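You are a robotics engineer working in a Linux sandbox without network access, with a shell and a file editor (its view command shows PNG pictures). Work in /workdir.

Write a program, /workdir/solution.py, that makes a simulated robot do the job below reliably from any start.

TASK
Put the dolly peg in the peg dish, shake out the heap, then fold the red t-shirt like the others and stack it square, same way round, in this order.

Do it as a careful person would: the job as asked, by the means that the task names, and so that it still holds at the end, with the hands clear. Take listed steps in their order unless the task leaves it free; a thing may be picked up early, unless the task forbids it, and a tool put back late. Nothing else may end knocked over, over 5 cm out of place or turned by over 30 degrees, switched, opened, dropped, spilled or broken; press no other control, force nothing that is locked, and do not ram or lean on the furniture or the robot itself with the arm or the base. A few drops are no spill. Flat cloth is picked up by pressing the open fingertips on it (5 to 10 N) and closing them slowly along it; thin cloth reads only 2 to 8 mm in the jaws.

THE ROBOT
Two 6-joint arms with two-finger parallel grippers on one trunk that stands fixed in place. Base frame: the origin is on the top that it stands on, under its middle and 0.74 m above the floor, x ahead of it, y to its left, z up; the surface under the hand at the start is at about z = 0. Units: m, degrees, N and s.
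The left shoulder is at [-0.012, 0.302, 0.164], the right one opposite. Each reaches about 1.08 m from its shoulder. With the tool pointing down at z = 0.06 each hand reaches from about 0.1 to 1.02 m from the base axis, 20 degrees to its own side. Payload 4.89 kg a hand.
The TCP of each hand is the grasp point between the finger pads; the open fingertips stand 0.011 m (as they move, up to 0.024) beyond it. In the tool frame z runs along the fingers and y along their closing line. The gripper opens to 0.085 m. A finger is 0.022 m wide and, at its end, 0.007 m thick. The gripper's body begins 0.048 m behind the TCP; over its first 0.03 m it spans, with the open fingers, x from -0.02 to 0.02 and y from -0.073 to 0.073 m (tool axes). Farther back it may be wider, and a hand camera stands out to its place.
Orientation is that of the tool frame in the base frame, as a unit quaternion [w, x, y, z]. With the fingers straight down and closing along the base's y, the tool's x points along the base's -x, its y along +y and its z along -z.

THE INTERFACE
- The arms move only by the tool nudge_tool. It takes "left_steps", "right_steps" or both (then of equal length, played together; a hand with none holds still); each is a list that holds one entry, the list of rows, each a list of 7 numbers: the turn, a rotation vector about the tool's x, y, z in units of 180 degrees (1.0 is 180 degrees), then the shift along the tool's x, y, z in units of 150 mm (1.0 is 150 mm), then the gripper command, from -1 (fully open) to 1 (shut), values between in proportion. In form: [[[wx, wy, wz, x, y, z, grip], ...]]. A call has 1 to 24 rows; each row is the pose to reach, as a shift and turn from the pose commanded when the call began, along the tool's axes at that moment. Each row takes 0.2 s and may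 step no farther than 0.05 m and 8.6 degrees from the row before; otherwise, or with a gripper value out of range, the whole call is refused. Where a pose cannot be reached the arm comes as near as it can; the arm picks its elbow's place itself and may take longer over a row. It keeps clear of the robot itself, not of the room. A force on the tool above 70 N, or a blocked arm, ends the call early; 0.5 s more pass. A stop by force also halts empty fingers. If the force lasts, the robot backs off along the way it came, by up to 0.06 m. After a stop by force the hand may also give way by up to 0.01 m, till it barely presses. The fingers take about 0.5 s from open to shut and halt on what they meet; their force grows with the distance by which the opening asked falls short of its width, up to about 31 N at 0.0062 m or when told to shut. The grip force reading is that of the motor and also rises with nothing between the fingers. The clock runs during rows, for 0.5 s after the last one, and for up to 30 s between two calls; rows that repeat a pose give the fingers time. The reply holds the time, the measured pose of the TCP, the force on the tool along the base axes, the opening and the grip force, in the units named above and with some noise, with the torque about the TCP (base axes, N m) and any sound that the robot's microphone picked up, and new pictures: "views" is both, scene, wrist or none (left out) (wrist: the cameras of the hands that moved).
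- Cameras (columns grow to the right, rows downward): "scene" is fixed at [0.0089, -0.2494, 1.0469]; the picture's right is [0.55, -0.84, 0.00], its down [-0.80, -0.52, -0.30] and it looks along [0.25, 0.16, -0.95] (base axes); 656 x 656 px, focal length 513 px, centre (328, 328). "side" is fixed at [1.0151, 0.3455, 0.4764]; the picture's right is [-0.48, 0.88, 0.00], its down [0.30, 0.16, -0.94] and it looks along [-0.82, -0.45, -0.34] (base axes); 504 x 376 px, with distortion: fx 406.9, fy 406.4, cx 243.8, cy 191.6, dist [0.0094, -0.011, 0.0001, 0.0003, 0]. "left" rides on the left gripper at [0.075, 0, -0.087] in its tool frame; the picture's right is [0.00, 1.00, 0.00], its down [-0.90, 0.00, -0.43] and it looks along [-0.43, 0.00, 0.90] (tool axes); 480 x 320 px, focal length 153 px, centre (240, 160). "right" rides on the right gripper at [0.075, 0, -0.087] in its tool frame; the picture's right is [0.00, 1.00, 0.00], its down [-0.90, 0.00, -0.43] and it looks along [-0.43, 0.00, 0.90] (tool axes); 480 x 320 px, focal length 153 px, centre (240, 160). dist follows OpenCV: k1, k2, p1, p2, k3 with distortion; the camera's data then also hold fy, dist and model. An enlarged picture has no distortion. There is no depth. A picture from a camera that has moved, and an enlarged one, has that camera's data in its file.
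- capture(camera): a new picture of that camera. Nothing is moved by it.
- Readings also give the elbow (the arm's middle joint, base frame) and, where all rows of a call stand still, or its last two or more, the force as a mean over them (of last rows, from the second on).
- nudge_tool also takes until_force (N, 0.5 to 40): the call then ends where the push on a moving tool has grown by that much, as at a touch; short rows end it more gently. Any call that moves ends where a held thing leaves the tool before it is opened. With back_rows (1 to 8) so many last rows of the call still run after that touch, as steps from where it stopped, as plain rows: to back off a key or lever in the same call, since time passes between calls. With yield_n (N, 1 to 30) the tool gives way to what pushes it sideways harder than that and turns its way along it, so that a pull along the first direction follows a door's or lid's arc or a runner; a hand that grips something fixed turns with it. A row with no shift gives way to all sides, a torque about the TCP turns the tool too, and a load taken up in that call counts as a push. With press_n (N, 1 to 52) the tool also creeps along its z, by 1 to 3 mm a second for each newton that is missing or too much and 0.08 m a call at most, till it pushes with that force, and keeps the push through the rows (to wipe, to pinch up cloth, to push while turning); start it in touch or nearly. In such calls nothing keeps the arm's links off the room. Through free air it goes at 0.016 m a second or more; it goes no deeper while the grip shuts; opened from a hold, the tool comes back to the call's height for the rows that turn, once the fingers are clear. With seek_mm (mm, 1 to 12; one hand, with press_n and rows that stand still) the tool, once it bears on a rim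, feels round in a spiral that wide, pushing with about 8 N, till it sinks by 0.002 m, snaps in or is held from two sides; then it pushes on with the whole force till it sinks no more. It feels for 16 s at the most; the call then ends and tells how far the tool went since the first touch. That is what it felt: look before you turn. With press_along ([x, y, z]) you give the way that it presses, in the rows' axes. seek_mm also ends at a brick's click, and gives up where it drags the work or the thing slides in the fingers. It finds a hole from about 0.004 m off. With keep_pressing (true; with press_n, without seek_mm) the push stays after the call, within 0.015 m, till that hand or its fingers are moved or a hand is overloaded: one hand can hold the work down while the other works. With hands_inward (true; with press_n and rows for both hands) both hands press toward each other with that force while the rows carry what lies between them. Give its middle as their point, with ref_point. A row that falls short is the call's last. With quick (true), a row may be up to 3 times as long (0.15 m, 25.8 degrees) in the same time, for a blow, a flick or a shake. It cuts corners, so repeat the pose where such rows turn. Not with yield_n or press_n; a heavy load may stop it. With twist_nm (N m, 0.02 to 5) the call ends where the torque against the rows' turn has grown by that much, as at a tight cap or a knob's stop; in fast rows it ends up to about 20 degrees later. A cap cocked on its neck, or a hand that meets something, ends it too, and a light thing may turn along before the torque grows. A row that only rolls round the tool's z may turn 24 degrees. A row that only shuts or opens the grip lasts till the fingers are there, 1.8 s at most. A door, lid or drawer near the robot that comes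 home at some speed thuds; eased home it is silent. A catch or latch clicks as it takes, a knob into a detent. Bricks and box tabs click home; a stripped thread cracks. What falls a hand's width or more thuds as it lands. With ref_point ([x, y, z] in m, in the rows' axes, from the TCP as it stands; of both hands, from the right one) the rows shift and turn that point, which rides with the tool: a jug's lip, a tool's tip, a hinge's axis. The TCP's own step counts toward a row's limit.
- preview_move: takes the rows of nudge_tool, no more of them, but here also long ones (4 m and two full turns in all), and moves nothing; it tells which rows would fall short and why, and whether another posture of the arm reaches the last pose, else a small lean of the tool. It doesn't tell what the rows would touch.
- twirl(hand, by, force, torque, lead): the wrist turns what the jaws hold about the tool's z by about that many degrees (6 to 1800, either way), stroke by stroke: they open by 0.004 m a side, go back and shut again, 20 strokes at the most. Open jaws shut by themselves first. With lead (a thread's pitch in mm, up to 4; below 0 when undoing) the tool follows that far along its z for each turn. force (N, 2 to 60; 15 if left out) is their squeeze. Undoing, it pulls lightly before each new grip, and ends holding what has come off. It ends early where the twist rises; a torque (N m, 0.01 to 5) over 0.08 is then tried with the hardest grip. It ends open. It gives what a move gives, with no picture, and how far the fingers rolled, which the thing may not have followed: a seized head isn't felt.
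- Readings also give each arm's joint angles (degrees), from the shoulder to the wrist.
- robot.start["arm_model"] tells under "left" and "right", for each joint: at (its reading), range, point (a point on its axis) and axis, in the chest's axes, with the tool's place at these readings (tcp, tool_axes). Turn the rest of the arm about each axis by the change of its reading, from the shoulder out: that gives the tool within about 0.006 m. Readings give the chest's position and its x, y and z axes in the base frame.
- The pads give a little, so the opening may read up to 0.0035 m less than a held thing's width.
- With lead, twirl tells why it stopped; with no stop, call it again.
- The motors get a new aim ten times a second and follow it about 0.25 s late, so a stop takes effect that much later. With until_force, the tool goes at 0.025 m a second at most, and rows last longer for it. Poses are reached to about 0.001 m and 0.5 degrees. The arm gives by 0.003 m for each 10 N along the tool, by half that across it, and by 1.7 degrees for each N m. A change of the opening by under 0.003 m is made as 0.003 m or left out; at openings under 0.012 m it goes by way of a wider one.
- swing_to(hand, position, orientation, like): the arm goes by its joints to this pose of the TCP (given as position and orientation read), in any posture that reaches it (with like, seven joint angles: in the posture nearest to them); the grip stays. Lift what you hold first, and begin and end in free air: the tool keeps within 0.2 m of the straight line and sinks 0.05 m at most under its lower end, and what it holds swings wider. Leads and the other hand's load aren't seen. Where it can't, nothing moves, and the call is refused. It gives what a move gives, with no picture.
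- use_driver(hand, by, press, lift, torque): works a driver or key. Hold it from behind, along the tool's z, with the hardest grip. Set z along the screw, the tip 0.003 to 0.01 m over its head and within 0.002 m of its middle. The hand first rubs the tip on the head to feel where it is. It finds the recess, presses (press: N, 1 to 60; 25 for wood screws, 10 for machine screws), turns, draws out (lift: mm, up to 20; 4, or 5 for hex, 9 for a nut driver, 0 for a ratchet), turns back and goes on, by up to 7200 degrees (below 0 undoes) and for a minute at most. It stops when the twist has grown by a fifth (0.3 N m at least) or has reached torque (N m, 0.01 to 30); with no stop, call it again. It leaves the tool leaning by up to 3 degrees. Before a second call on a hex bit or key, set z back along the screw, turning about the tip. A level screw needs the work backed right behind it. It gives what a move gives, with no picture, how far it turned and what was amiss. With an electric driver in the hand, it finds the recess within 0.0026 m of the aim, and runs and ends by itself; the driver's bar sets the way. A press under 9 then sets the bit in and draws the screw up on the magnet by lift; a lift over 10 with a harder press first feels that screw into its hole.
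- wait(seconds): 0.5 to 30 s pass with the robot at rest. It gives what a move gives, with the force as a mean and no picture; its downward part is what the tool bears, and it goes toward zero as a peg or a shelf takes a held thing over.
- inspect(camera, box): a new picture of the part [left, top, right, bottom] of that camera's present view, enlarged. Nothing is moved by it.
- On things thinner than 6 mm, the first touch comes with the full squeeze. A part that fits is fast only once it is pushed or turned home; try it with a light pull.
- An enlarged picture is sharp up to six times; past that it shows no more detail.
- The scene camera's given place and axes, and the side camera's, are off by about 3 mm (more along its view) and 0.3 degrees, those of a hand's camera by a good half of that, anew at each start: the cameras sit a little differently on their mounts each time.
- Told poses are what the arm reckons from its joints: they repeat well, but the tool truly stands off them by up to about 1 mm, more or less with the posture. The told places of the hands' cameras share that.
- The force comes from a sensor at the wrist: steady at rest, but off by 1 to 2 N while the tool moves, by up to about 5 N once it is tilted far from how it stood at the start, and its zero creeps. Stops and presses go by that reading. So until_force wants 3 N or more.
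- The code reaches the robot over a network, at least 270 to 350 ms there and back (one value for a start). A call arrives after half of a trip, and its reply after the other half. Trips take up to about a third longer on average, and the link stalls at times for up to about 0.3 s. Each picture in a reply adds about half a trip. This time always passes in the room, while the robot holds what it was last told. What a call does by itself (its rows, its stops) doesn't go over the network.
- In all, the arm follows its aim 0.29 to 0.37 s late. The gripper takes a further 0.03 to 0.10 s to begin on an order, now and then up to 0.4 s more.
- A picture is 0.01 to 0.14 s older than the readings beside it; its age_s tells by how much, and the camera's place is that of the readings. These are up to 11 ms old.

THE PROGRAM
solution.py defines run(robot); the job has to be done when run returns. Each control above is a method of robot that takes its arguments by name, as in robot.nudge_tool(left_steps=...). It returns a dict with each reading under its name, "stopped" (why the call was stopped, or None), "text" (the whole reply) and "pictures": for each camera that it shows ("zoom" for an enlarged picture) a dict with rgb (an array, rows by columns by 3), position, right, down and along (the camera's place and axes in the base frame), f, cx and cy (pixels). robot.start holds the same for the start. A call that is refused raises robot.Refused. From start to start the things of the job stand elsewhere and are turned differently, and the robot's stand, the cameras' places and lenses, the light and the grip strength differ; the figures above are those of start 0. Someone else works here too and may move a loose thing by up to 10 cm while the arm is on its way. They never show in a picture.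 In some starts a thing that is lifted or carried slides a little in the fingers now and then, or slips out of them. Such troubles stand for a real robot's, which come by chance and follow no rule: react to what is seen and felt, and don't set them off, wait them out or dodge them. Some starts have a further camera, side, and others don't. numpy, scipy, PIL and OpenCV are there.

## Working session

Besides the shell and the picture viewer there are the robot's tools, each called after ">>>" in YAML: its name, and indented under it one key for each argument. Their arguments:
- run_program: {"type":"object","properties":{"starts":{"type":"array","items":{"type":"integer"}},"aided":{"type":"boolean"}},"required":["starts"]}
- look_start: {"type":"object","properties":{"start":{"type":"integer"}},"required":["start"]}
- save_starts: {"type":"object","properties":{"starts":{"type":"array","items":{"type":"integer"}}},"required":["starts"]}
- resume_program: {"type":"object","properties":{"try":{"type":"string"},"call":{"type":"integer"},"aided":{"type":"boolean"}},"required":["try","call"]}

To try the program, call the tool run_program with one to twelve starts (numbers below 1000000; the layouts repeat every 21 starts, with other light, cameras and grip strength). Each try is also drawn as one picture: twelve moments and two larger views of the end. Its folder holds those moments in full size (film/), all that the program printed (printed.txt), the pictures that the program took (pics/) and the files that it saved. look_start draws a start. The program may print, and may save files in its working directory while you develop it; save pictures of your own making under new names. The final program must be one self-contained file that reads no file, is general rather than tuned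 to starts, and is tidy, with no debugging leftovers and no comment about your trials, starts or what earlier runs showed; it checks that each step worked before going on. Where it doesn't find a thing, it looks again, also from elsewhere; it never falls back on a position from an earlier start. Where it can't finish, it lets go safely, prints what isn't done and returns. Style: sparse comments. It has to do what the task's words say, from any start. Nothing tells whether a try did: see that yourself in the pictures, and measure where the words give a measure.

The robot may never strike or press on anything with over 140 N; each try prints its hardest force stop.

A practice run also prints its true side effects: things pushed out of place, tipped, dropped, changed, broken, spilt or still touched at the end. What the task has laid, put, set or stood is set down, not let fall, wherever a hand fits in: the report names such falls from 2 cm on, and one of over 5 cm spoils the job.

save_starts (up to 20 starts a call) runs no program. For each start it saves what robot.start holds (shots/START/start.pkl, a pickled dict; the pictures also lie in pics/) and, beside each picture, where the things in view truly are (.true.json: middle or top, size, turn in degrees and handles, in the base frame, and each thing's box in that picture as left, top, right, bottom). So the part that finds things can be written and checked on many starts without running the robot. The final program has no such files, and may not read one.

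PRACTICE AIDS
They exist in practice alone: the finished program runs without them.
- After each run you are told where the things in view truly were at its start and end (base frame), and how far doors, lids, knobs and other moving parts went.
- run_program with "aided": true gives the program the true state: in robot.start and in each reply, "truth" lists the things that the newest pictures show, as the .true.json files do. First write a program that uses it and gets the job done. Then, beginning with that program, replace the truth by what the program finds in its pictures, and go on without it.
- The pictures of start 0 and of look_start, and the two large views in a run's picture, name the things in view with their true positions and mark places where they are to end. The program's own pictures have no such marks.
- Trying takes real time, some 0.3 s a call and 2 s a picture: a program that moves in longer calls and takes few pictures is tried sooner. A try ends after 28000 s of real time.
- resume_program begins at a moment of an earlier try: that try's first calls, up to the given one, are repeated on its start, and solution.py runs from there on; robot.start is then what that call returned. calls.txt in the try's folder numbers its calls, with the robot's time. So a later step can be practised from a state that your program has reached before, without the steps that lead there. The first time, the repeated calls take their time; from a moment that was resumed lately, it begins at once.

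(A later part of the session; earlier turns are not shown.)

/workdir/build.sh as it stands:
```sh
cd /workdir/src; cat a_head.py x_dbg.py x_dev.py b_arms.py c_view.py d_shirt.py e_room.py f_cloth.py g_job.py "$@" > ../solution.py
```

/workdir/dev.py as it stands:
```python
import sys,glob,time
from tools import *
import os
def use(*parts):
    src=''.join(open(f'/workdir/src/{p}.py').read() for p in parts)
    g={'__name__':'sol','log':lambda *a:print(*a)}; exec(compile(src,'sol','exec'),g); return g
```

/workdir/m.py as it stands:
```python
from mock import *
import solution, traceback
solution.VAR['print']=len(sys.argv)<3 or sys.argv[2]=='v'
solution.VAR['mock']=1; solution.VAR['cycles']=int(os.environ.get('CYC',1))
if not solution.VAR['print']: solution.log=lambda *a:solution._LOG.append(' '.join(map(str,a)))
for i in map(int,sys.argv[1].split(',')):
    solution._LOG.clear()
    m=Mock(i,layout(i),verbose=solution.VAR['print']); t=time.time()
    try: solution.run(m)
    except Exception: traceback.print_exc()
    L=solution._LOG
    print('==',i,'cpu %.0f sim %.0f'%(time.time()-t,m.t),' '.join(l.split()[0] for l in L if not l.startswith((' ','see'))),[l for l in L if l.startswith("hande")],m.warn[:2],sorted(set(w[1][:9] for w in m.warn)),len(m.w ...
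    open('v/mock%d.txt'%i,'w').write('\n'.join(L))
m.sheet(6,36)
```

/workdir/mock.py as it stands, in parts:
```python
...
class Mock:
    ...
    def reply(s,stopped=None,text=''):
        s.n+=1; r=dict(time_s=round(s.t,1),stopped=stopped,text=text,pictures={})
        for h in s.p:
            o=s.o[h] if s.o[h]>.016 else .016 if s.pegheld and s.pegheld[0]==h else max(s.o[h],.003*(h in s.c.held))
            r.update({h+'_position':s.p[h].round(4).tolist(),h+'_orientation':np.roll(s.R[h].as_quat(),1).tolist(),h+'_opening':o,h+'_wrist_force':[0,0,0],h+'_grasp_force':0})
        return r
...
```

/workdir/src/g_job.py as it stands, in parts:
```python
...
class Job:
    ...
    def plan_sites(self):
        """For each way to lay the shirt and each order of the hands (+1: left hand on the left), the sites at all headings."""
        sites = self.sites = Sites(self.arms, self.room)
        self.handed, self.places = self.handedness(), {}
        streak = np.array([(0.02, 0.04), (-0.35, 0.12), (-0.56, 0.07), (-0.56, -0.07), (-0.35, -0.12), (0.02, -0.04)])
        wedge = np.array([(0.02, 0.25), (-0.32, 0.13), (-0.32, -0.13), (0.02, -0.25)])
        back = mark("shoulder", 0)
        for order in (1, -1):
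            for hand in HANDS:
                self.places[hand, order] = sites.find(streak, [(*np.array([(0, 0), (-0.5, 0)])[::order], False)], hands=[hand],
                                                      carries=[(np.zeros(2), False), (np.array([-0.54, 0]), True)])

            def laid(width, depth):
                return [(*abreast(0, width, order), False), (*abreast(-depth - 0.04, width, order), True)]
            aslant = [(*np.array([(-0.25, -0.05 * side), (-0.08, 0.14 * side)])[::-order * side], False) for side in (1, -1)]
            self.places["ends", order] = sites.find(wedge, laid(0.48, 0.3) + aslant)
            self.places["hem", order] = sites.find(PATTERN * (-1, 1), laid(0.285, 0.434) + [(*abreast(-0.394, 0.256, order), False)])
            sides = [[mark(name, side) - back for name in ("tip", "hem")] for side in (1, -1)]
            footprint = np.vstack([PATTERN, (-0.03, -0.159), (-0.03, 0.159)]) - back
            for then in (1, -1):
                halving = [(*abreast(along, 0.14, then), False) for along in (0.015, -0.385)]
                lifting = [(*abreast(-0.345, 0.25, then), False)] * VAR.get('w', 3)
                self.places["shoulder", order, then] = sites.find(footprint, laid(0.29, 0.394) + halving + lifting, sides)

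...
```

```bash
cd /workdir && sed -i "s/\* VAR.get('w', 3)/* 2/" src/g_job.py && sh build.sh && (timeout 500 python3 m.py 1,2 q > v/o1.txt 2>&1 &) ; timeout 500 python3 m.py 0 v 2>&1 | cut -c1-220 | grep -v "costs\|pinched\|score" | head -120; cat v/o1.txt
```

```text
   pile [0.117 0.181] 174 [0.23  0.19  0.993 0.005 0.1  ]
   peg plan [(5, 'left', [128.0, 0.0, 0.0]), (1, 'left', [-52.0, 0.0, 0.0]), (5, 'right', [128.0, 0.0, 0.0]), (1, 'right', [-52.0, 0.0, 0.0])]
   peg plan [(4, 'left', [127.0, 0.0, 0.0]), (1, 'left', [-53.0, 0.0, 0.0])]
   peg grasp [  0.318   0.229   0.001 -53.      0.      0.      0.034] 0.016
   peg down [  0.31    0.09   -0.001 -90.      0.      0.      0.   ] 0.016
handedness [42. 48. 57. 63. 34. 39. 85. 91.]
ROUND 1.0 39
see 43 [ 0.303 -0.452 25.679  0.174  0.162] 0.02 
   fit 2.40 flat 5.83 fault 0.229 [  0.39  -0.42 293.18  89.94  -0.  ]
trail right [ 0.386 -0.458] [ 0.49 -0.51] [0.56 0.02]
see 68 [  0.514  -0.207 100.15    0.433   0.192] 0.045 
   fit 0.61 flat 2.10 fault 0.181 [  0.46  -0.2  247.45 270.05  -0.  ]
ends [6, 1, 72, 33]
lay [ 0.53 -0.21] 82 0.424 -> [ 0.34 -0.31] 202.5 -1 112
   stretched 0.427
see 96 [  0.473  -0.231 112.308   0.512   0.299] 0.089 
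   fit 0.02 flat 0.61 fault 0.105 [  0.38  -0.26  64.16 138.13   0.05]
shoulder [31, 26, 28, 66]
lay [ 0.45 -0.11] 154 0.25 -> [ 0.33 -0.3 ] 225.0 -1 135
see 121 [  0.457  -0.173 134.993   0.464   0.431] 0.141 
   fit 0.01 flat 0.01 fault 0.003 [  0.45  -0.18 224.7    1.39   1.  ]
   neckline 0.005
REACH [0.23  0.233] face -1 lays 0
   foldable 11 0.029 0.071
   over 1 [0.059 0.095 0.108 0.123 0.121]
   grip sleeve [0.321 0.226]
   grip hem [0.024 0.158]
fold 1 ['sleeve', 'hem'] 4
see 138 [ 0.415 -0.13  44.354  0.432  0.338] 0.113 
   over 1 [0.008 0.001 0.002 0.005 0.003]
   over -1 [0.058 0.097 0.112 0.122 0.122]
   grip sleeve [0.322 0.226]
   grip hem [0.024 0.159]
fold -1 ['sleeve', 'hem'] 1
see 153 [ 0.458 -0.174 44.999  0.431  0.212] 0.085 
   over -1 [0.005 0.003 0.002 0.004 0.003]
strip [-0.001  0.008  0.001  0.429] [0.209 0.202 0.212 0.208 0.202 0.211 0.207 0.203 0.21  0.205 0.202 0.209 0.204 0.201 0.209]
halve [ 0.39  -0.     0.177 -0.298]
see 172 [ 0.543 -0.092 44.797  0.213  0.208] 0.04 
folded [ 0.543 -0.092] 404 size [0.213 0.208] fill 0.91 jut 0.003 collar 0.100 0.000 creases 0.001 [1.04 0.64 0.21 0.11 0.02]
ROUND 1.0 172
see 174 [ 0.544 -0.092 44.645  0.22   0.216] 0.043 
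   fit 0.82 flat 2.23 fault 0.169 [  0.6   -0.16 136.95 174.59   0.02]
trail right [0.539 0.033] [ 0.49 -0.51] [0.56 0.02]
see 203 [  0.528  -0.21  103.238   0.434   0.171] 0.046 
   fit 0.53 flat 2.02 fault 0.101 [  0.46  -0.25 280.68 269.85  -0.  ]
ends [6, 1, 79, 38]
lay [ 0.53 -0.21] 84 0.431 -> [ 0.34 -0.31] 202.5 -1 112
   stretched 0.439
see 229 [  0.474  -0.233 112.466   0.511   0.299] 0.088 
   fit 0.02 flat 0.61 fault 0.109 [  0.39  -0.28 337.96 224.32   0.05]
shoulder [30, 28, 111, 81]
lay [ 0.54 -0.34] 68 0.251 -> [ 0.33 -0.3 ] 225.0 -1 135
see 253 [  0.457  -0.172 134.931   0.463   0.431] 0.141 
   fit 0.01 flat 0.01 fault 0.003 [  0.45  -0.18 224.74   1.33   1.  ]
   neckline 0.005
REACH [0.231 0.232] face -1 lays 0
   foldable 11 0.029 0.071
   over 1 [0.058 0.097 0.109 0.123 0.125]
   grip sleeve [0.324 0.226]
   grip hem [0.02  0.157]
fold 1 ['sleeve', 'hem'] 3
see 270 [ 0.414 -0.129 44.483  0.431  0.338] 0.113 
   over 1 [0.008 0.001 0.002 0.005 0.004]
   over -1 [0.059 0.099 0.112 0.124 0.122]
   grip sleeve [0.321 0.227]
   grip hem [0.025 0.16 ]
fold -1 ['sleeve', 'hem'] 0
see 285 [ 0.458 -0.173 44.868  0.432  0.212] 0.085 
   over -1 [0.006 0.003 0.002 0.005 0.002]
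strip [-0.001 -0.016  0.     0.43 ] [0.208 0.201 0.21  0.208 0.202 0.211 0.207 0.202 0.209 0.206 0.202 0.209 0.204 0.201 0.21 ]
halve [0.391 0.001 0.177 0.554]
see 304 [ 0.542 -0.091 44.132  0.214  0.209] 0.04 
folded [ 0.543 -0.091] 404 size [0.214 0.209] fill 0.90 jut 0.003 collar 0.100 0.000 creases 0.001 [0.97 0.67 0.23 0.19 0.02]
   pile [0.117 0.181] 174 [0.229 0.191 0.992 0.005 0.1  ]
   pile [0.117 0.182] 174 [0.229 0.189 0.988 0.005 0.1  ]
stack [ 0.584 -0.051] 134 width 0.173 along 0.057
   DROPPED [0.003, 0.003]
see 326 [ 0.535 -0.082 44.968  0.215  0.185] 0.036 
folded [ 0.535 -0.083] 405 size [0.215 0.185] fill 0.91 jut 0.003 collar 0.100 -0.012 creases 0.001 [0.92 0.43 0.22 0.15 0.03]
   pile [0.117 0.181] 174 [0.23  0.19  0.993 0.005 0.1  ]
   pile [0.117 0.182] 174 [0.229 0.189 0.989 0.005 0.1  ]
stack [ 0.573 -0.044] 135 width 0.143 along 0.054
   DROPPED [0.003, 0.003]
see 351 [  0.581   0.    166.475   0.2     0.162] 0.024 
folded [0.578 0.018] 433 size [0.16  0.207] fill 0.73 jut 0.023 collar 0.006 -0.002 creases 0.013 [3.51 0.62 1.77 2.41 0.26]
ROUND 1.07 351
see 354 [  0.581  -0.    166.77    0.208   0.169] 0.026 
   fit 1.63 flat 4.30 fault 0.194 [  0.64   0.08 330.93  89.94  -0.  ]
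trail right [ 0.644 -0.086] [ 0.49 -0.51] [0.56 0.02]
see 383 [ 0.533 -0.202 60.51   0.408  0.179] 0.043 
   fit 0.62 flat 2.20 fault 0.122 [  0.58  -0.25 244.15  89.83  -0.  ]
trail right [ 0.492 -0.398] [ 0.49 -0.51] [0.56 0.02]
see 409 [  0.515  -0.218 100.114   0.453   0.195] 0.047 
   fit 0.57 flat 1.95 fault 0.152 [  0.62  -0.25 270.81  90.38  -0.  ]
ends [6, 1, 73, 33]
lay [ 0.53 -0.22] 83 0.443 -> [ 0.34 -0.31] 202.5 -1 112
   stretched 0.451
see 435 [  0.474  -0.239 112.559   0.512   0.295] 0.088 
   fit 0.03 flat 0.61 fault 0.124 [  0.38  -0.27  65.4  137.19   0.05]
shoulder [31, 26, 28, 66]
lay [ 0.45 -0.12] 155 0.249 -> [ 0.33 -0.3 ] 225.0 -1 135
see 459 [  0.456  -0.173 135.088   0.463   0.431] 0.141 
   fit 0.01 flat 0.01 fault 0.003 [  0.45  -0.18 224.9    1.37   1.  ]
   neckline 0.005
REACH [0.23  0.233] face -1 lays 0
   foldable 11 0.029 0.071
   over 1 [0.059 0.096 0.108 0.123 0.121]
   grip sleeve [0.323 0.226]
   grip hem [0.024 0.158]
fold 1 ['sleeve', 'hem'] 4
see 476 [ 0.414 -0.13  44.515  0.432  0.338] 0.113 
   over 1 [0.008 0.002 0.001 0.005 0.004]
   over -1 [0.06  0.098 0.112 0.123 0.119]
   grip sleeve [0.321 0.225]
   grip hem [0.024 0.158]
fold -1 ['sleeve', 'hem'] 1
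see 491 [ 0.458 -0.174 44.868  0.431  0.212] 0.085 
   over -1 [0.006 0.002 0.001 0.003 0.002]
strip [-0.001  0.082  0.001  0.43 ] [0.208 0.202 0.21  0.208 0.202 0.21  0.206 0.203 0.21  0.205 0.2   0.207 0.203 0.2   0.208]
== 1 cpu 102 sim 1469 handedness ROUND trail ends lay shoulder lay REACH facing lay REACH fold fold strip halve folded stack folded ROUND trail trail ends lay shoulder lay REACH facing lay REACH fold fold strip halve folded ROUND trail trail ends lay shoulder lay REACH facing lay REACH fold fold strip halve folded stack folded ROUND trail trail ends lay shoulder lay REACH fold fold strip halve folded stack folded ROUND trail trail ends lay shoulder lay REACH facing lay REACH fold fold strip halve folded stack folded ROUND trail trail ends lay shoulder lay REACH fold fold strip halve folded stack folded ROUND trail trail ends lay shoulder lay REACH facing lay REACH fold fold strip halve folded stack folded stack folded stack folded RESULT ['handedness [  327.    34.   279.     8.  8019.  4650. 11265.  7937.]'] [(103, 'left tips -0.003 under'), (103, 'left tips -0.003 under')] ['left tips'] 5
```

```bash
cd /workdir && sed -i 's/\.003\*(h in s.c.held)/.006*(h in s.c.held)/' mock.py && timeout 300 python3 m.py 4 v 2>&1 | cut -c1-220 | grep -v "costs\|pinched\|score" | tail -22; cp -r src old/src_020
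```

```text
   grip sleeve [0.32  0.224]
   grip hem [0.022 0.157]
fold 1 ['sleeve', 'hem'] 16
see 163 [  0.475   0.064 138.243   0.432   0.339] 0.114 
   over 1 [0.008 0.002 0.    0.004 0.004]
   over -1 [0.058 0.097 0.11  0.123 0.122]
   grip sleeve [0.323 0.227]
   grip hem [0.023 0.159]
fold -1 ['sleeve', 'hem'] 1
see 178 [  0.516   0.109 138.877   0.431   0.216] 0.086 
   over -1 [0.008 0.002 0.003 0.004 0.003]
strip [-0.001  0.025  0.001  0.43 ] [0.211 0.204 0.215 0.21  0.204 0.214 0.209 0.203 0.213 0.206 0.204 0.209 0.205 0.201 0.208]
halve [ 0.389 -0.001  0.175 -0.173]
see 197 [  0.426   0.185 139.213   0.214   0.211] 0.041 
folded [0.427 0.186] 500 size [0.214 0.211] fill 0.90 jut 0.004 collar 0.100 0.009 creases 0.001 [0.98 0.7  0.31 0.2  0.02]
   pile [ 0.259 -0.22 ] 144 [0.229 0.19  0.992 0.1   0.005]
stack [0.383 0.223] 50 width 0.174 along 0.057
   laid {'left': [-39.0, -6.0, -8.0], 'right': [-39.0, -6.0, -13.0]}
see 221 [  0.257  -0.219 144.143   0.219   0.191] 0.039 
folded [ 0.256 -0.218] 144 size [0.219 0.191] fill 0.93 jut 0.000 collar 0.100 0.004 creases 0.001 [ 0.93  0.43  0.61  0.03 -0.11  0.04 -0.24  0.18  0.  ]
RESULT [ 0.003 -0.   ] 0 [-0.019 -0.009] fault 0.93
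== 4 cpu 31 sim 226 handedness ROUND trail ends lay shoulder lay REACH facing lay REACH fold fold strip halve folded stack folded RESULT ['handedness [263. 163.  54.  20.  56.  60.  36.  33.]'] [] [] 0
```

>>> run_program:
  starts: [1000,1001,1002,1003,1004,1005,1006,1007,1008,1009,1010,1011]

```text
start 1000: the program ran to its end; ended at 361 s after 124 calls; force stops 0; side effects: none; picture: runs/020_start1000/film.png
truly, at the start (base frame, m): dolly peg middle [0.347, -0.323, 0.016], turned 24.0 degrees; peg dish top [0.372, -0.159, 0.012], turned 88.0 degrees; red t-shirt middle [0.418, 0.38, 0.032], its own corners (two of the hem, then the upper outer ends) [[0.435, 0.389, 0.021], [0.415, 0.394, 0.001], [0.4, 0.32, 0.001], [0.392, 0.484, 0.007]], the middle of its top edge [0.355, 0.383, 0.001], 19% lying open; folded yellow t-shirt middle [0.586, -0.231, 0.039], turned 86.0 degrees; folded blue t-shirt middle [0.588, -0.219, 0.018], turned 84.0 degrees; linen board middle [0.588, -0.226, 0.004], turned 85.0 degrees; peg dish middle [0.372, -0.159, 0.02], turned 88.0 degrees; peg board middle [0.37, -0.219, 0.004], turned 88.0 degrees
truly, at the end (base frame, m): dolly peg middle [0.374, -0.164, 0.02], turned 88.0 degrees; peg dish top [0.373, -0.162, 0.012], turned 88.0 degrees; red t-shirt middle [0.593, -0.227, 0.063], its own corners (two of the hem, then the upper outer ends) [[0.527, -0.241, 0.059], [0.522, -0.202, 0.058], [0.577, -0.241, 0.067], [0.557, -0.301, 0.068]], the middle of its top edge [0.481, -0.213, 0.051], 27% lying open; peg dish middle [0.373, -0.162, 0.02], turned 88.0 degrees; peg board middle [0.371, -0.223, 0.004], turned 88.0 degrees; folded yellow t-shirt middle [0.586, -0.231, 0.039], turned 86.0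 degrees; folded blue t-shirt middle [0.588, -0.219, 0.018], turned 84.0 degrees; linen board middle [0.588, -0.226, 0.004], turned 85.0 degrees

start 1001: the program ran to its end; ended at 338 s after 118 calls; force stops 0; side effects: none; picture: runs/020_start1001/film.png
truly, at the start (base frame, m): dolly peg middle [0.002, -0.178, 0.016], turned -113.0 degrees; peg dish top [0.134, -0.057, 0.012], turned 45.0 degrees; red t-shirt middle [0.491, 0.27, 0.032], its own corners (two of the hem, then the upper outer ends) [[0.507, 0.258, 0.021], [0.502, 0.279, 0.001], [0.429, 0.26, 0.001], [0.573, 0.34, 0.007]], the middle of its top edge [0.466, 0.327, 0.001], 20% lying open
truly, at the end (base frame, m): dolly peg middle [0.129, -0.064, 0.02], turned -135.0 degrees; peg dish top [0.134, -0.057, 0.012], turned 45.0 degrees; red t-shirt middle [0.251, -0.234, 0.063], its own corners (two of the hem, then the upper outer ends) [[0.177, -0.202, 0.059], [0.216, -0.155, 0.06], [0.268, -0.201, 0.056], [0.211, -0.273, 0.067]], the middle of its top edge [0.147, -0.181, 0.051], 30% lying open; peg dish middle [0.134, -0.057, 0.02], turned 45.0 degrees; peg board middle [0.092, -0.1, 0.004], turned 45.0 degrees; folded yellow t-shirt middle [0.247, -0.225, 0.039], turned 52.0 degrees; folded blue t-shirt middle [0.249, -0.221, 0.018], turned 49.0 degrees; linen board middle [0.252, -0.222, 0.004], turned 50.0 degrees

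start 1002: the program ran to its end; ended at 1386 s after 435 calls; force stops 0; side effects: none; picture: runs/020_start1002/film.png
truly, at the start (base frame, m): dolly peg middle [0.007, -0.122, 0.014], turned 150.0 degrees; peg dish top [0.121, -0.075, 0.012], turned 47.0 degrees; red t-shirt middle [0.547, 0.282, 0.032], its own corners (two of the hem, then the upper outer ends) [[0.565, 0.275, 0.021], [0.555, 0.293, 0.001], [0.49, 0.255, 0.001], [0.607, 0.371, 0.007]], the middle of its top edge [0.507, 0.33, 0.001], 20% lying open
truly, at the end (base frame, m): dolly peg middle [0.124, -0.075, 0.02], turned 47.0 degrees; peg dish top [0.121, -0.075, 0.012], turned 48.0 degrees; red t-shirt middle [0.236, -0.256, 0.064], its own corners (two of the hem, then the upper outer ends) [[0.169, -0.216, 0.059], [0.221, -0.181, 0.059], [0.229, -0.192, 0.06], [0.166, -0.298, 0.055]], the middle of its top edge [0.15, -0.189, 0.051], 28% lying open; peg dish middle [0.121, -0.075, 0.02], turned 48.0 degrees; peg board middle [0.081, -0.119, 0.004], turned 48.0 degrees; folded yellow t-shirt middle [0.229, -0.243, 0.039], turned 41.0 degrees; folded blue t-shirt middle [0.239, -0.236, 0.018], turned 39.0 degrees; linen board middle [0.232, -0.244, 0.004], turned 41.0 degrees

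start 1003: the program ran to its end; ended at 1513 s after 473 calls; force stops 1, the hardest at 70 N; side effects: none; picture: runs/020_start1003/film.png
truly, at the start (base frame, m): dolly peg middle [0.362, -0.341, 0.016], turned 88.0 degrees; peg dish top [0.381, -0.153, 0.012], turned 92.0 degrees; red t-shirt middle [0.421, 0.321, 0.032], its own corners (two of the hem, then the upper outer ends) [[0.439, 0.33, 0.021], [0.418, 0.335, 0.001], [0.402, 0.261, 0.001], [0.396, 0.426, 0.007]], the middle of its top edge [0.358, 0.324, 0.001], 19% lying open; folded yellow t-shirt middle [0.589, -0.233, 0.039], turned 100.0 degrees; folded blue t-shirt middle [0.587, -0.231, 0.018], turned 97.0 degrees; linen board middle [0.59, -0.228, 0.004], turned 99.0 degrees; peg dish middle [0.381, -0.153, 0.02], turned 92.0 degrees; peg board middle [0.383, -0.213, 0.004], turned 92.0 degrees
truly, at the end (base frame, m): dolly peg middle [0.381, -0.152, 0.02], turned 91.0 degrees; peg dish top [0.381, -0.153, 0.012], turned 92.0 degrees; red t-shirt middle [0.501, 0.228, 0.004], its own corners (two of the hem, then the upper outer ends) [[0.57, -0.044, 0.014], [0.288, 0.071, 0.003], [0.313, 0.404, 0.009], [0.709, 0.247, 0.001]], the middle of its top edge [0.566, 0.412, 0.002], 95% lying open; peg dish middle [0.381, -0.153, 0.02], turned 92.0 degrees; peg board middle [0.383, -0.213, 0.004], turned 92.0 degrees; folded yellow t-shirt middle [0.589, -0.233, 0.039], turned 100.0 degrees; folded blue t-shirt middle [0.587, -0.231, 0.018], turned 97.0 degrees; linen board middle [0.59, -0.228, 0.004], turned 99.0 degrees
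Not done: folding and stacking the red t-shirt (the shirt would not lie open)

start 1004: the program ran to its end; ended at 344 s after 122 calls; force stops 0; side effects: none; picture: runs/020_start1004/film.png
truly, at the start (base frame, m): dolly peg middle [0.056, -0.094, 0.016], turned -105.0 degrees; peg dish top [0.159, -0.03, 0.012], turned 42.0 degrees; red t-shirt middle [0.443, 0.362, 0.032], its own corners (two of the hem, then the upper outer ends) [[0.463, 0.361, 0.021], [0.447, 0.376, 0.001], [0.397, 0.319, 0.001], [0.473, 0.466, 0.007]], the middle of its top edge [0.39, 0.396, 0.001], 20% lying open
truly, at the end (base frame, m): dolly peg middle [0.165, -0.035, 0.02], turned -138.0 degrees; peg dish top [0.161, -0.032, 0.012], turned 42.0 degrees; red t-shirt middle [0.229, -0.262, 0.064], its own corners (two of the hem, then the upper outer ends) [[0.179, -0.241, 0.058], [0.209, -0.218, 0.061], [0.195, -0.27, 0.078], [0.168, -0.278, 0.061]], the middle of its top edge [0.142, -0.181, 0.052], 28% lying open; peg dish middle [0.161, -0.032, 0.02], turned 42.0 degrees; peg board middle [0.115, -0.07, 0.004], turned 42.0 degrees; folded yellow t-shirt middle [0.224, -0.252, 0.039], turned 43.0 degrees; folded blue t-shirt middle [0.232, -0.245, 0.018], turned 40.0 degrees; linen board middle [0.228, -0.249, 0.004], turned 42.0 degrees

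start 1005: the program ran to its end; ended at 1523 s after 475 calls; force stops 0; side effects: none; picture: runs/020_start1005/film.png
truly, at the start (base frame, m): dolly peg middle [0.299, -0.257, 0.016], turned 8.0 degrees; peg dish top [0.335, -0.086, 0.012], turned 86.0 degrees; red t-shirt middle [0.278, 0.341, 0.032], its own corners (two of the hem, then the upper outer ends) [[0.298, 0.344, 0.021], [0.28, 0.356, 0.001], [0.242, 0.29, 0.001], [0.287, 0.448, 0.007]], the middle of its top edge [0.22, 0.364, 0.001], 19% lying open; folded yellow t-shirt middle [0.533, -0.166, 0.039], turned 101.0 degrees; peg dish middle [0.335, -0.086, 0.02], turned 86.0 degrees; folded blue t-shirt middle [0.531, -0.165, 0.018], turned 99.0 degrees; linen board middle [0.533, -0.161, 0.004], turned 100.0 degrees; peg board middle [0.331, -0.146, 0.004], turned 86.0 degrees
truly, at the end (base frame, m): dolly peg middle [0.337, -0.088, 0.02], turned 86.0 degrees; peg dish top [0.336, -0.087, 0.012], turned 86.0 degrees; red t-shirt middle [0.467, 0.305, 0.006], its own corners (two of the hem, then the upper outer ends) [[0.481, 0.049, 0.002], [0.25, 0.213, 0.002], [0.433, 0.49, 0.005], [0.709, 0.29, 0.015]], the middle of its top edge [0.529, 0.473, 0.002], 82% lying open; peg dish middle [0.336, -0.087, 0.02], turned 86.0 degrees; folded yellow t-shirt middle [0.533, -0.167, 0.039], turned 101.0 degrees; peg board middle [0.331, -0.147, 0.004], turned 86.0 degrees; folded blue t-shirt middle [0.531, -0.165, 0.018], turned 99.0 degrees; linen board middle [0.533, -0.161, 0.004], turned 100.0 degrees
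Not done: folding and stacking the red t-shirt (the shirt would not lie open)

start 1006: the program ran to its end; ended at 1129 s after 359 calls; force stops 0; side effects: none; picture: runs/020_start1006/film.png
truly, at the start (base frame, m): dolly peg middle [0.3, -0.325, 0.016], turned -70.0 degrees; peg dish top [0.335, -0.137, 0.012], turned 85.0 degrees; red t-shirt middle [0.262, 0.367, 0.032], its own corners (two of the hem, then the upper outer ends) [[0.278, 0.379, 0.021], [0.257, 0.38, 0.001], [0.254, 0.305, 0.001], [0.219, 0.465, 0.007]], the middle of its top edge [0.2, 0.359, 0.001], 20% lying open; folded yellow t-shirt middle [0.549, -0.171, 0.039], turned 89.0 degrees; folded blue t-shirt middle [0.55, -0.16, 0.018], turned 86.0 degrees; linen board middle [0.55, -0.166, 0.004], turned 87.0 degrees; peg dish middle [0.335, -0.137, 0.02], turned 85.0 degrees; peg board middle [0.33, -0.197, 0.004], turned 85.0 degrees
truly, at the end (base frame, m): dolly peg middle [0.336, -0.135, 0.02], turned -95.0 degrees; peg dish top [0.335, -0.137, 0.012], turned 85.0 degrees; red t-shirt middle [0.554, -0.167, 0.063], its own corners (two of the hem, then the upper outer ends) [[0.467, -0.173, 0.058], [0.477, -0.126, 0.058], [0.538, -0.198, 0.066], [0.514, -0.142, 0.054]], the middle of its top edge [0.445, -0.157, 0.051], 27% lying open; peg dish middle [0.335, -0.137, 0.02], turned 85.0 degrees; peg board middle [0.33, -0.197, 0.004], turned 85.0 degrees; folded yellow t-shirt middle [0.545, -0.175, 0.039], turned 90.0 degrees; folded blue t-shirt middle [0.547, -0.166, 0.018], turned 87.0 degrees; linen board middle [0.546, -0.16, 0.004], turned 86.0 degrees

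start 1007: the program ran to its end; ended at 1511 s after 476 calls; force stops 0; side effects: none; picture: runs/020_start1007/film.png
truly, at the start (base frame, m): dolly peg middle [0.209, 0.118, 0.016], turned 67.0 degrees; peg dish top [0.341, 0.226, 0.012], turned 49.0 degrees; red t-shirt middle [0.682, 0.63, 0.032], its own corners (two of the hem, then the upper outer ends) [[0.698, 0.619, 0.021], [0.693, 0.639, 0.001], [0.621, 0.615, 0.001], [0.759, 0.704, 0.007]], the middle of its top edge [0.653, 0.685, 0.001], 20% lying open; folded yellow t-shirt middle [0.483, 0.091, 0.039], turned 48.0 degrees; folded blue t-shirt middle [0.487, 0.097, 0.018], turned 46.0 degrees; linen board middle [0.488, 0.094, 0.004], turned 47.0 degrees; peg dish middle [0.341, 0.226, 0.02], turned 49.0 degrees; peg board middle [0.302, 0.181, 0.004], turned 49.0 degrees
truly, at the end (base frame, m): dolly peg middle [0.344, 0.226, 0.02], turned 49.0 degrees; peg dish top [0.341, 0.226, 0.012], turned 49.0 degrees; red t-shirt middle [0.553, 0.453, 0.011], its own corners (two of the hem, then the upper outer ends) [[0.698, 0.204, 0.009], [0.591, 0.38, 0.001], [0.405, 0.633, 0.01], [0.575, 0.484, 0.001]], the middle of its top edge [0.487, 0.577, 0.007], 41% lying open; peg dish middle [0.341, 0.226, 0.02], turned 49.0 degrees; peg board middle [0.302, 0.181, 0.004], turned 49.0 degrees; folded yellow t-shirt middle [0.483, 0.091, 0.039], turned 48.0 degrees; folded blue t-shirt middle [0.487, 0.097, 0.018], turned 46.0 degrees; linen board middle [0.488, 0.094, 0.004], turned 47.0 degrees
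Not done: folding and stacking the red t-shirt (the shirt would not lie open)

start 1008: the program ran to its end; ended at 1074 s after 353 calls; force stops 0; side effects: none; picture: runs/020_start1008/film.png
truly, at the start (base frame, m): dolly peg middle [0.318, 0.229, 0.016], turned -53.0 degrees; peg dish top [0.31, 0.09, 0.012], turned -90.0 degrees; red t-shirt middle [0.305, -0.455, 0.032], its own corners (two of the hem, then the upper outer ends) [[0.289, -0.466, 0.021], [0.31, -0.468, 0.001], [0.316, -0.393, 0.001], [0.343, -0.555, 0.007]], the middle of its top edge [0.368, -0.45, 0.001], 20% lying open; peg dish middle [0.31, 0.09, 0.02], turned -90.0 degrees; peg board middle [0.31, 0.15, 0.004], turned -90.0 degrees
truly, at the end (base frame, m): dolly peg middle [0.318, 0.229, 0.016], turned -53.0 degrees; peg dish top [0.31, 0.09, 0.012], turned -90.0 degrees; red t-shirt middle [0.108, 0.193, 0.063], its own corners (two of the hem, then the upper outer ends) [[0.189, 0.191, 0.058], [0.191, 0.16, 0.059], [0.114, 0.119, 0.061], [0.135, 0.247, 0.059]], the middle of its top edge [0.215, 0.181, 0.051], 27% lying open; peg dish middle [0.31, 0.09, 0.02], turned -90.0 degrees; peg board middle [0.31, 0.15, 0.004], turned -90.0 degrees; folded yellow t-shirt middle [0.116, 0.188, 0.039], turned -97.0 degrees; folded blue t-shirt middle [0.113, 0.174, 0.018], turned -100.0 degrees; linen board middle [0.113, 0.184, 0.004], turned -98.0 degrees

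start 1009: the program ran to its end; ended at 399 s after 141 calls; force stops 0; side effects: none; picture: runs/020_start1009/film.png
truly, at the start (base frame, m): dolly peg middle [0.31, -0.331, 0.016], turned -28.0 degrees; peg dish top [0.308, -0.205, 0.012], turned 62.0 degrees; red t-shirt middle [0.359, 0.355, 0.032], its own corners (two of the hem, then the upper outer ends) [[0.377, 0.361, 0.021], [0.358, 0.369, 0.001], [0.331, 0.298, 0.001], [0.349, 0.462, 0.007]], the middle of its top edge [0.297, 0.367, 0.001], 20% lying open; folded yellow t-shirt middle [0.555, -0.202, 0.039], turned 92.0 degrees; folded blue t-shirt middle [0.556, -0.194, 0.018], turned 89.0 degrees; linen board middle [0.556, -0.197, 0.004], turned 90.0 degrees; peg board middle [0.337, -0.208, 0.004], turned 81.0 degrees; peg dish middle [0.308, -0.205, 0.02], turned 62.0 degrees
truly, at the end (base frame, m): dolly peg middle [0.308, -0.204, 0.02], turned -118.0 degrees; peg dish top [0.308, -0.205, 0.012], turned 62.0 degrees; red t-shirt middle [0.563, -0.198, 0.065], its own corners (two of the hem, then the upper outer ends) [[0.492, -0.232, 0.052], [0.507, -0.158, 0.058], [0.537, -0.231, 0.081], [0.54, -0.23, 0.068]], the middle of its top edge [0.452, -0.183, 0.051], 29% lying open; peg dish middle [0.308, -0.205, 0.02], turned 62.0 degrees; peg board middle [0.337, -0.208, 0.004], turned 81.0 degrees; folded yellow t-shirt middle [0.554, -0.197, 0.039], turned 90.0 degrees; folded blue t-shirt middle [0.556, -0.188, 0.018], turned 88.0 degrees; linen board middle [0.556, -0.19, 0.004], turned 88.0 degrees

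start 1010: the program ran to its end; ended at 362 s after 128 calls; force stops 0; side effects: none; picture: runs/020_start1010/film.png
truly, at the start (base frame, m): dolly peg middle [0.101, -0.084, 0.016], turned -136.0 degrees; peg dish top [0.228, 0.051, 0.012], turned 42.0 degrees; red t-shirt middle [0.614, 0.416, 0.032], its own corners (two of the hem, then the upper outer ends) [[0.632, 0.41, 0.021], [0.622, 0.428, 0.001], [0.558, 0.387, 0.001], [0.67, 0.507, 0.007]], the middle of its top edge [0.572, 0.462, 0.001], 20% lying open; peg dish middle [0.228, 0.051, 0.02], turned 42.0 degrees; folded yellow t-shirt middle [0.289, -0.19, 0.039], turned 45.0 degrees; folded blue t-shirt middle [0.297, -0.185, 0.018], turned 42.0 degrees; peg board middle [0.183, 0.011, 0.004], turned 42.0 degrees; linen board middle [0.294, -0.188, 0.004], turned 44.0 degrees
truly, at the end (base frame, m): dolly peg middle [0.227, 0.045, 0.02], turned -138.0 degrees; peg dish top [0.229, 0.05, 0.012], turned 42.0 degrees; red t-shirt middle [0.294, -0.208, 0.063], its own corners (two of the hem, then the upper outer ends) [[0.228, -0.171, 0.061], [0.27, -0.122, 0.059], [0.295, -0.194, 0.062], [0.235, -0.274, 0.057]], the middle of its top edge [0.211, -0.128, 0.051], 28% lying open; folded yellow t-shirt middle [0.289, -0.19, 0.039], turned 45.0 degrees; folded blue t-shirt middle [0.297, -0.185, 0.018], turned 42.0 degrees; linen board middle [0.294, -0.188, 0.004], turned 44.0 degrees; peg board middle [0.183, 0.011, 0.004], turned 42.0 degrees; peg dish middle [0.229, 0.05, 0.02], turned 42.0 degrees

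start 1011: the program ran to its end; ended at 1114 s after 336 calls; force stops 0; side effects: none; picture: runs/020_start1011/film.png
truly, at the start (base frame, m): dolly peg middle [0.396, -0.307, 0.016], turned 104.0 degrees; peg dish top [0.382, -0.175, 0.012], turned 96.0 degrees; red t-shirt middle [0.296, 0.345, 0.032], its own corners (two of the hem, then the upper outer ends) [[0.313, 0.353, 0.021], [0.293, 0.359, 0.001], [0.275, 0.286, 0.001], [0.274, 0.45, 0.007]], the middle of its top edge [0.233, 0.35, 0.001], 19% lying open; folded yellow t-shirt middle [0.602, -0.26, 0.039], turned 90.0 degrees; folded blue t-shirt middle [0.603, -0.251, 0.018], turned 87.0 degrees; linen board middle [0.603, -0.255, 0.004], turned 88.0 degrees; peg dish middle [0.382, -0.175, 0.02], turned 96.0 degrees; peg board middle [0.389, -0.235, 0.004], turned 96.0 degrees
truly, at the end (base frame, m): dolly peg middle [0.382, -0.175, 0.02], turned 96.0 degrees; peg dish top [0.382, -0.175, 0.012], turned 96.0 degrees; red t-shirt middle [0.61, -0.263, 0.064], its own corners (two of the hem, then the upper outer ends) [[0.537, -0.294, 0.058], [0.543, -0.224, 0.057], [0.593, -0.227, 0.074], [0.614, -0.351, 0.063]], the middle of its top edge [0.497, -0.271, 0.051], 29% lying open; peg board middle [0.389, -0.235, 0.004], turned 96.0 degrees; peg dish middle [0.382, -0.175, 0.02], turned 96.0 degrees; folded yellow t-shirt middle [0.602, -0.26, 0.039], turned 90.0 degrees; folded blue t-shirt middle [0.603, -0.251, 0.018], turned 87.0 degrees; linen board middle [0.603, -0.255, 0.004], turned 88.0 degrees
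```

```bash
cd /workdir; for s in 1000 1001 1002 1003 1004 1005 1006 1007 1008 1009 1010 1011; do echo "== $s"; grep -E "^(ROUND|BAD|RESULT|folded|Trace)|DROPPED|STOP" runs/020_start$s/log.txt | cut -c1-190 | sed -e "s/'//g"; done
```

```text
== 1000
ROUND 1.0 46
folded [0.407 0.105] 240 size [0.226 0.184] fill 0.90 jut 0.005 collar 0.072 0.000 creases 0.019 [0.23 0.02 0.35 0.27 0.36]
folded [ 0.583 -0.222] 175 size [0.221 0.186] fill 0.91 jut 0.003 collar 0.076 0.004 creases 0.019 [0.31 0.13 0.44 0.29 0.08 0.63 0.33 0.2  0.  ]
RESULT [ 0.004 -0.01 ] -1 [-0.007 -0.003] fault 0.63
== 1001
ROUND 1.0 48
folded [0.416 0.183] 495 size [0.222 0.19 ] fill 0.91 jut 0.004 collar 0.054 0.005 creases 0.025 [0.08 0.19 0.29 0.11 0.48]
folded [ 0.242 -0.221] 144 size [0.234 0.208] fill 0.87 jut 0.003 collar 0.075 0.016 creases 0.014 [0.23 0.81 0.5  0.29 0.78 0.46 0.35 0.83 0.  ]
RESULT [ 0.007 -0.001] 2 [0.005 0.017] fault 0.83
== 1002
ROUND 1.0 47
folded [0.626 0.237] 388 size [0.221 0.174] fill 0.89 jut 0.005 collar 0.056 0.012 creases 0.015 [0.05 0.43 0.36 0.33 0.29]
   DROPPED [0.0043, 0.007]
folded [0.641 0.24 ] 385 size [0.227 0.174] fill 0.87 jut 0.006 collar 0.042 0.013 creases 0.013 [0.19 0.5  0.49 0.68 0.26]
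folded [ 0.211 -0.247] 115 size [0.219 0.19 ] fill 0.78 jut 0.006 collar 0.022 -0.032 creases 0.014 [0.4  0.01 1.44 0.5  2.06 0.47 1.63 1.69 1.24]
RESULT [0.011 0.011] -18 [-0.008 -0.   ] fault 2.06
ROUND 1.0 578
folded [0.413 0.054] 235 size [0.219 0.191] fill 0.87 jut 0.007 collar 0.064 0.021 creases 0.015 [0.15 0.32 0.57 0.6  0.29]
folded [ 0.229 -0.241] 134 size [0.223 0.193] fill 0.90 jut 0.003 collar 0.065 0.027 creases 0.014 [0.18 0.22 0.56 0.23 0.31 0.45 0.59 1.44 0.  ]
RESULT [ 0.006 -0.006] 1 [-0.004  0.005] fault 1.44
ROUND 1.07 956
folded [0.433 0.067] 234 size [0.224 0.194] fill 0.85 jut 0.011 collar 0.061 0.005 creases 0.018 [0.1  0.52 0.84 0.85 0.35]
folded [ 0.228 -0.247] 135 size [0.221 0.192] fill 0.89 jut 0.007 collar 0.065 0.013 creases 0.030 [0.25 0.09 0.44 0.55 0.49 1.   0.6  0.7  0.  ]
RESULT [0.001 0.   ] 3 [-0.005  0.002] fault 1.00
== 1003
ROUND 1.0 45
folded [0.442 0.123] 244 size [0.214 0.188] fill 0.88 jut 0.005 collar 0.021 0.021 creases 0.024 [0.42 0.18 0.41 0.51 0.47]
folded [ 0.584 -0.221] 189 size [0.213 0.192] fill 0.89 jut 0.005 collar 0.020 -0.027 creases 0.019 [0.7  0.18 0.91 0.41 0.39 0.65 1.68 1.44 0.  ]
RESULT [ 0.003 -0.016] -1 [-0.015  0.004] fault 1.68
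ROUND 1.0 400
folded [0.459 0.089] 250 size [0.22  0.201] fill 0.79 jut 0.016 collar 0.063 0.005 creases 0.037 [0.16 0.8  1.22 1.62 0.71]
ROUND 1.07 904
   STOP stopped in row 9 (left hand): the force on the tool passed its limit at 70 N (the readings are from after the stop); the commanded pose is now the measured one [] {left: ([0.45, 0.
Traceback (most recent call last):
== 1004
ROUND 1.0 53
folded [0.384 0.108] 216 size [0.224 0.191] fill 0.89 jut 0.007 collar 0.065 0.005 creases 0.039 [0.01 0.28 0.56 0.35 0.75]
folded [ 0.22  -0.247] 136 size [0.234 0.192] fill 0.89 jut 0.004 collar 0.080 0.008 creases 0.018 [0.21 0.07 0.49 0.3  0.37 0.6  0.25 0.43 0.  ]
RESULT [ 0.007 -0.004] 3 [0.004 0.001] fault 0.60
== 1005
ROUND 1.0 46
   DROPPED [0.0011, 0.0]
   DROPPED [0.0, 0.0]
folded [0.371 0.17 ] 250 size [0.214 0.187] fill 0.88 jut 0.005 collar 0.025 -0.003 creases 0.030 [0.48 0.03 0.39 0.54 0.58]
folded [ 0.532 -0.163] 187 size [0.22  0.194] fill 0.86 jut 0.006 collar 0.023 0.005 creases 0.023 [0.48 0.13 0.32 0.54 0.85 0.75 1.6  0.26 0.  ]
RESULT [ 0.001 -0.005] -4 [-0.01   0.003] fault 1.60
ROUND 1.0 886
   DROPPED [0.0065, 0.0]
BAD STRIP 1.10
ROUND 4 1373
   DROPPED [0.0041, 0.0]
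   DROPPED [0.0059, 0.0]
Traceback (most recent call last):
== 1006
ROUND 1.0 53
folded [0.356 0.134] 197 size [0.227 0.183] fill 0.88 jut 0.004 collar 0.066 0.008 creases 0.025 [0.16 0.12 0.28 0.47 0.47]
folded [ 0.542 -0.175] 175 size [0.225 0.196] fill 0.87 jut 0.008 collar 0.074 0.019 creases 0.016 [0.17 0.41 0.47 0.7  0.77 0.54 0.39 1.   0.  ]
RESULT [ 0.004 -0.002] -5 [-0.004  0.009] fault 1.00
ROUND 1.0 381
   DROPPED [0.0031, 0.0]
   DROPPED [0.0028, 0.0]
folded [0.351 0.16 ] 231 size [0.216 0.19 ] fill 0.89 jut 0.005 collar 0.075 -0.007 creases 0.023 [0.37 0.37 0.4  0.33 0.44]
   STOP None ["left hand out of reach, approached as far as the arm can: row 1 (row 1: the arm cant take that pose from this posture; short by 0.0 m and 3.0 degrees)"] {left: ([0.49, -0.0
folded [ 0.544 -0.167] 176 size [0.216 0.194] fill 0.87 jut 0.007 collar 0.080 0.003 creases 0.024 [0.62 0.3  0.36 0.55 0.69 0.8  0.24 0.17 0.  ]
RESULT [ 0.004 -0.007] -4 [-0.013  0.006] fault 0.80
== 1007
ROUND 1.0 51
   DROPPED [0.0023, 0.0]
folded [0.523 0.453] 503 size [0.222 0.206] fill 0.83 jut 0.015 collar 0.062 -0.015 creases 0.033 [0.16 0.91 1.16 1.11 0.64]
ROUND 4 1247
Traceback (most recent call last):
== 1008
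ROUND 1.0 14
   STOP None [left hand out of reach, approached as far as the arm can: row 6 (row 6: the arm would meet the other arm; short by 0.004 m and 1.0 degrees)] {left: ([0.19, -0.2, 0.1, -87.5
folded [ 0.535 -0.085] 393 size [0.215 0.199] fill 0.90 jut 0.011 collar 0.068 0.006 creases 0.027 [0.41 0.69 0.85 0.22 0.52]
folded [0.117 0.201] 354 size [0.229 0.206] fill 0.87 jut 0.006 collar 0.076 0.014 creases 0.016 [0.04 0.78 1.14 0.51 0.67 0.52 0.34 0.74 0.  ]
RESULT [0.004 0.012] 1 [-0.001  0.016] fault 1.14
ROUND 1.0 408
folded [ 0.532 -0.061] 398 size [0.222 0.185] fill 0.87 jut 0.009 collar 0.051 0.003 creases 0.038 [0.12 0.   0.68 0.57 0.73]
folded [0.117 0.181] 354 size [0.227 0.196] fill 0.86 jut 0.005 collar 0.066 0.026 creases 0.015 [0.14 0.3  0.56 0.38 0.91 0.49 0.57 1.35 0.  ]
RESULT [ 0.007 -0.008] 1 [-0.003  0.006] fault 1.35
ROUND 1.07 768
folded [0.538 0.028] 437 size [0.219 0.188] fill 0.90 jut 0.004 collar 0.045 0.000 creases 0.030 [0.29 0.14 0.3  0.21 0.57]
folded [0.115 0.192] 354 size [0.222 0.189] fill 0.91 jut 0.004 collar 0.053 0.010 creases 0.018 [0.33 0.04 0.27 0.33 0.19 0.61 0.88 0.53 0.  ]
RESULT [-0.002  0.002] 1 [-0.007 -0.001] fault 0.88
== 1009
ROUND 1.0 53
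folded [0.456 0.265] 438 size [0.228 0.197] fill 0.89 jut 0.006 collar 0.086 0.001 creases 0.027 [0.13 0.41 0.44 0.39 0.53]
folded [ 0.551 -0.195] 175 size [0.221 0.207] fill 0.89 jut 0.004 collar 0.074 -0.002 creases 0.021 [0.49 0.74 0.76 0.31 0.43 0.72 0.38 0.1  0.  ]
RESULT [ 0.005 -0.001] -6 [-0.01   0.016] fault 0.76
== 1010
ROUND 1.0 44
folded [0.463 0.27 ] 508 size [0.225 0.186] fill 0.88 jut 0.007 collar 0.076 0.005 creases 0.018 [0.08 0.05 0.57 0.53 0.35]
folded [ 0.286 -0.198] 135 size [0.228 0.194] fill 0.88 jut 0.007 collar 0.070 0.011 creases 0.015 [0.07 0.13 0.53 0.57 0.61 0.51 0.48 0.6  0.  ]
RESULT [-0.     0.007] 0 [-0.001  0.003] fault 0.61
== 1011
ROUND 1.0 49
folded [0.552 0.052] 285 size [0.224 0.193] fill 0.88 jut 0.005 collar 0.070 0.002 creases 0.027 [0.   0.39 0.41 0.46 0.51]
   DROPPED [0.0081, 0.0036]
folded [0.548 0.051] 284 size [0.227 0.191] fill 0.88 jut 0.006 collar 0.071 0.003 creases 0.029 [0.11 0.25 0.43 0.51 0.55]
folded [ 0.602 -0.262] 175 size [0.221 0.2  ] fill 0.91 jut 0.003 collar 0.047 0.007 creases 0.020 [0.46 0.44 0.52 0.26 0.16 0.67 1.03 0.35 0.  ]
RESULT [-0.001 -0.003] -5 [-0.01   0.009] fault 1.03
ROUND 1.0 392
folded [0.436 0.098] 248 size [0.226 0.187] fill 0.91 jut 0.004 collar 0.052 0.013 creases 0.039 [0.02 0.07 0.33 0.16 0.75]
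folded [ 0.596 -0.264] 180 size [0.23  0.192] fill 0.90 jut 0.003 collar 0.055 0.006 creases 0.017 [0.03 0.04 0.24 0.24 0.22 0.58 0.84 0.32 0.  ]
RESULT [ 0.005 -0.001] 0 [-0.001  0.001] fault 0.84
```

```bash
cd /workdir && head -40 runs/020_start1008/log.txt | cut -c1-200; tail -5 runs/020_start1008/log.txt | cut -c1-200; cat runs/020_start1008/printed.txt
```

```text
   pile [0.116 0.189] 173 [0.218 0.18  0.914 0.015 0.05 ]
   dish score 0.45 [0.311 0.085] 90.0
   dish score 0.44 [0.308 0.091] 90.0
   peg score 0.12 [0.287 0.078] 84.0
handedness [42. 47. 56. 61. 36. 41. 87. 92.]
ROUND 1.0 14
see 30 [ 0.306 -0.464  8.93   0.21   0.193] 0.03 
   fit 1.46 flat 3.70 fault 0.198 [  0.27  -0.54 355.95 270.13  -0.  ]
   costs [15. 27.  1. 65.]
trail right [ 0.392 -0.43 ] [ 0.49 -0.51] [0.56 0.02]
   pinched {'right': ([0.392, -0.431, 0.003], [-13.0, 0.0, 0.0], 0.0054, 8.7)}
see 64 [ 0.484 -0.169 86.584  0.436  0.191] 0.055 
   fit 0.35 flat 1.54 fault 0.145 [  0.41  -0.18 256.05 269.83  -0.  ]
   costs [8. 8. 4. 1.]
trail right [ 0.426 -0.37 ] [ 0.49 -0.51] [0.56 0.02]
   pinched {'right': ([0.428, -0.37, 0.002], [58.0, 0.0, 0.0], 0.0044, 7.7)}
see 97 [  0.531  -0.161 101.135   0.477   0.21 ] 0.059 
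   fit 0.29 flat 1.39 fault 0.148 [  0.64  -0.14 275.78  89.99  -0.  ]
ends [6, 1, 158, 130]
   costs [48. 42.  7. 19.]
lay [ 0.59 -0.15] 100 0.444 -> [ 0.34 -0.31] 202.5 -1 112
   pinched {'left': ([0.551, 0.068, 0.002], [-77.0, 0.0, 0.0], 0.0044, 7.2), 'right': ([0.628, -0.367, 0.002], [-83.0, 0.0, 0.0], 0.0051, 7.0)}
   stretched 0.492
see 134 [  0.465  -0.266 111.334   0.495   0.338] 0.109 
   fit 0.09 flat 0.40 fault 0.067 [  0.4   -0.28 343.7  220.54   0.1 ]
shoulder [31, 28, 123, 89]
   costs [  3.   4. 306. 308.]
lay [ 0.56 -0.32] 73 0.25 -> [ 0.3  -0.25] 217.5 -1 128
   pinched {'left': ([0.596, -0.205, 0.002], [-88.0, 0.0, 0.0], 0.0044, 7.1), 'right': ([0.522, -0.442, 0.002], [-130.0, 0.0, 0.0], 0.0048, 7.5)}
see 166 [ 0.415 -0.154 38.302  0.433  0.402] 0.135 
   fit 0.05 flat 0.08 fault 0.012 [  0.41  -0.16 218.84  62.49   0.2 ]
   neckline 0.068
REACH [0.193 0.201] face 1 lays 0
facing 1 [(103, -1), (112, 1), (138, 1), (106, -1)] 42
   costs [270.  22. 265.  18.]
lay [ 0.29 -0.25] -53 0.307 -> [ 0.36 -0.02] 120.0 -1 30
   pinched {'left': ([0.382, -0.377, 0.004], [0.0, -11.0, 0.0], 0.0037, 7.7), 'right': ([0.198, -0.131, 0.002], [-80.0, 0.0, 0.0], 0.002, 7.3)}
see 199 [  0.431  -0.157 128.882   0.403   0.4  ] 0.124 
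   fit 0.08 flat 0.14 fault 0.054 [  0.43  -0.12 128.39 349.12   0.15]
   neckline 0.036
see 1068 [  0.115   0.194 174.399   0.221   0.189] 0.038 
folded [0.115 0.192] 354 size [0.222 0.189] fill 0.91 jut 0.004 collar 0.053 0.010 creases 0.018 [0.33 0.04 0.27 0.33 0.19 0.61 0.88 0.53 0.  ]
RESULT [-0.002  0.002] 1 [-0.007 -0.001] fault 0.88
   dish score 0.47 [0.308 0.091] 90.0
   peg score 0.14 [0.284 0.074] 88.0
```

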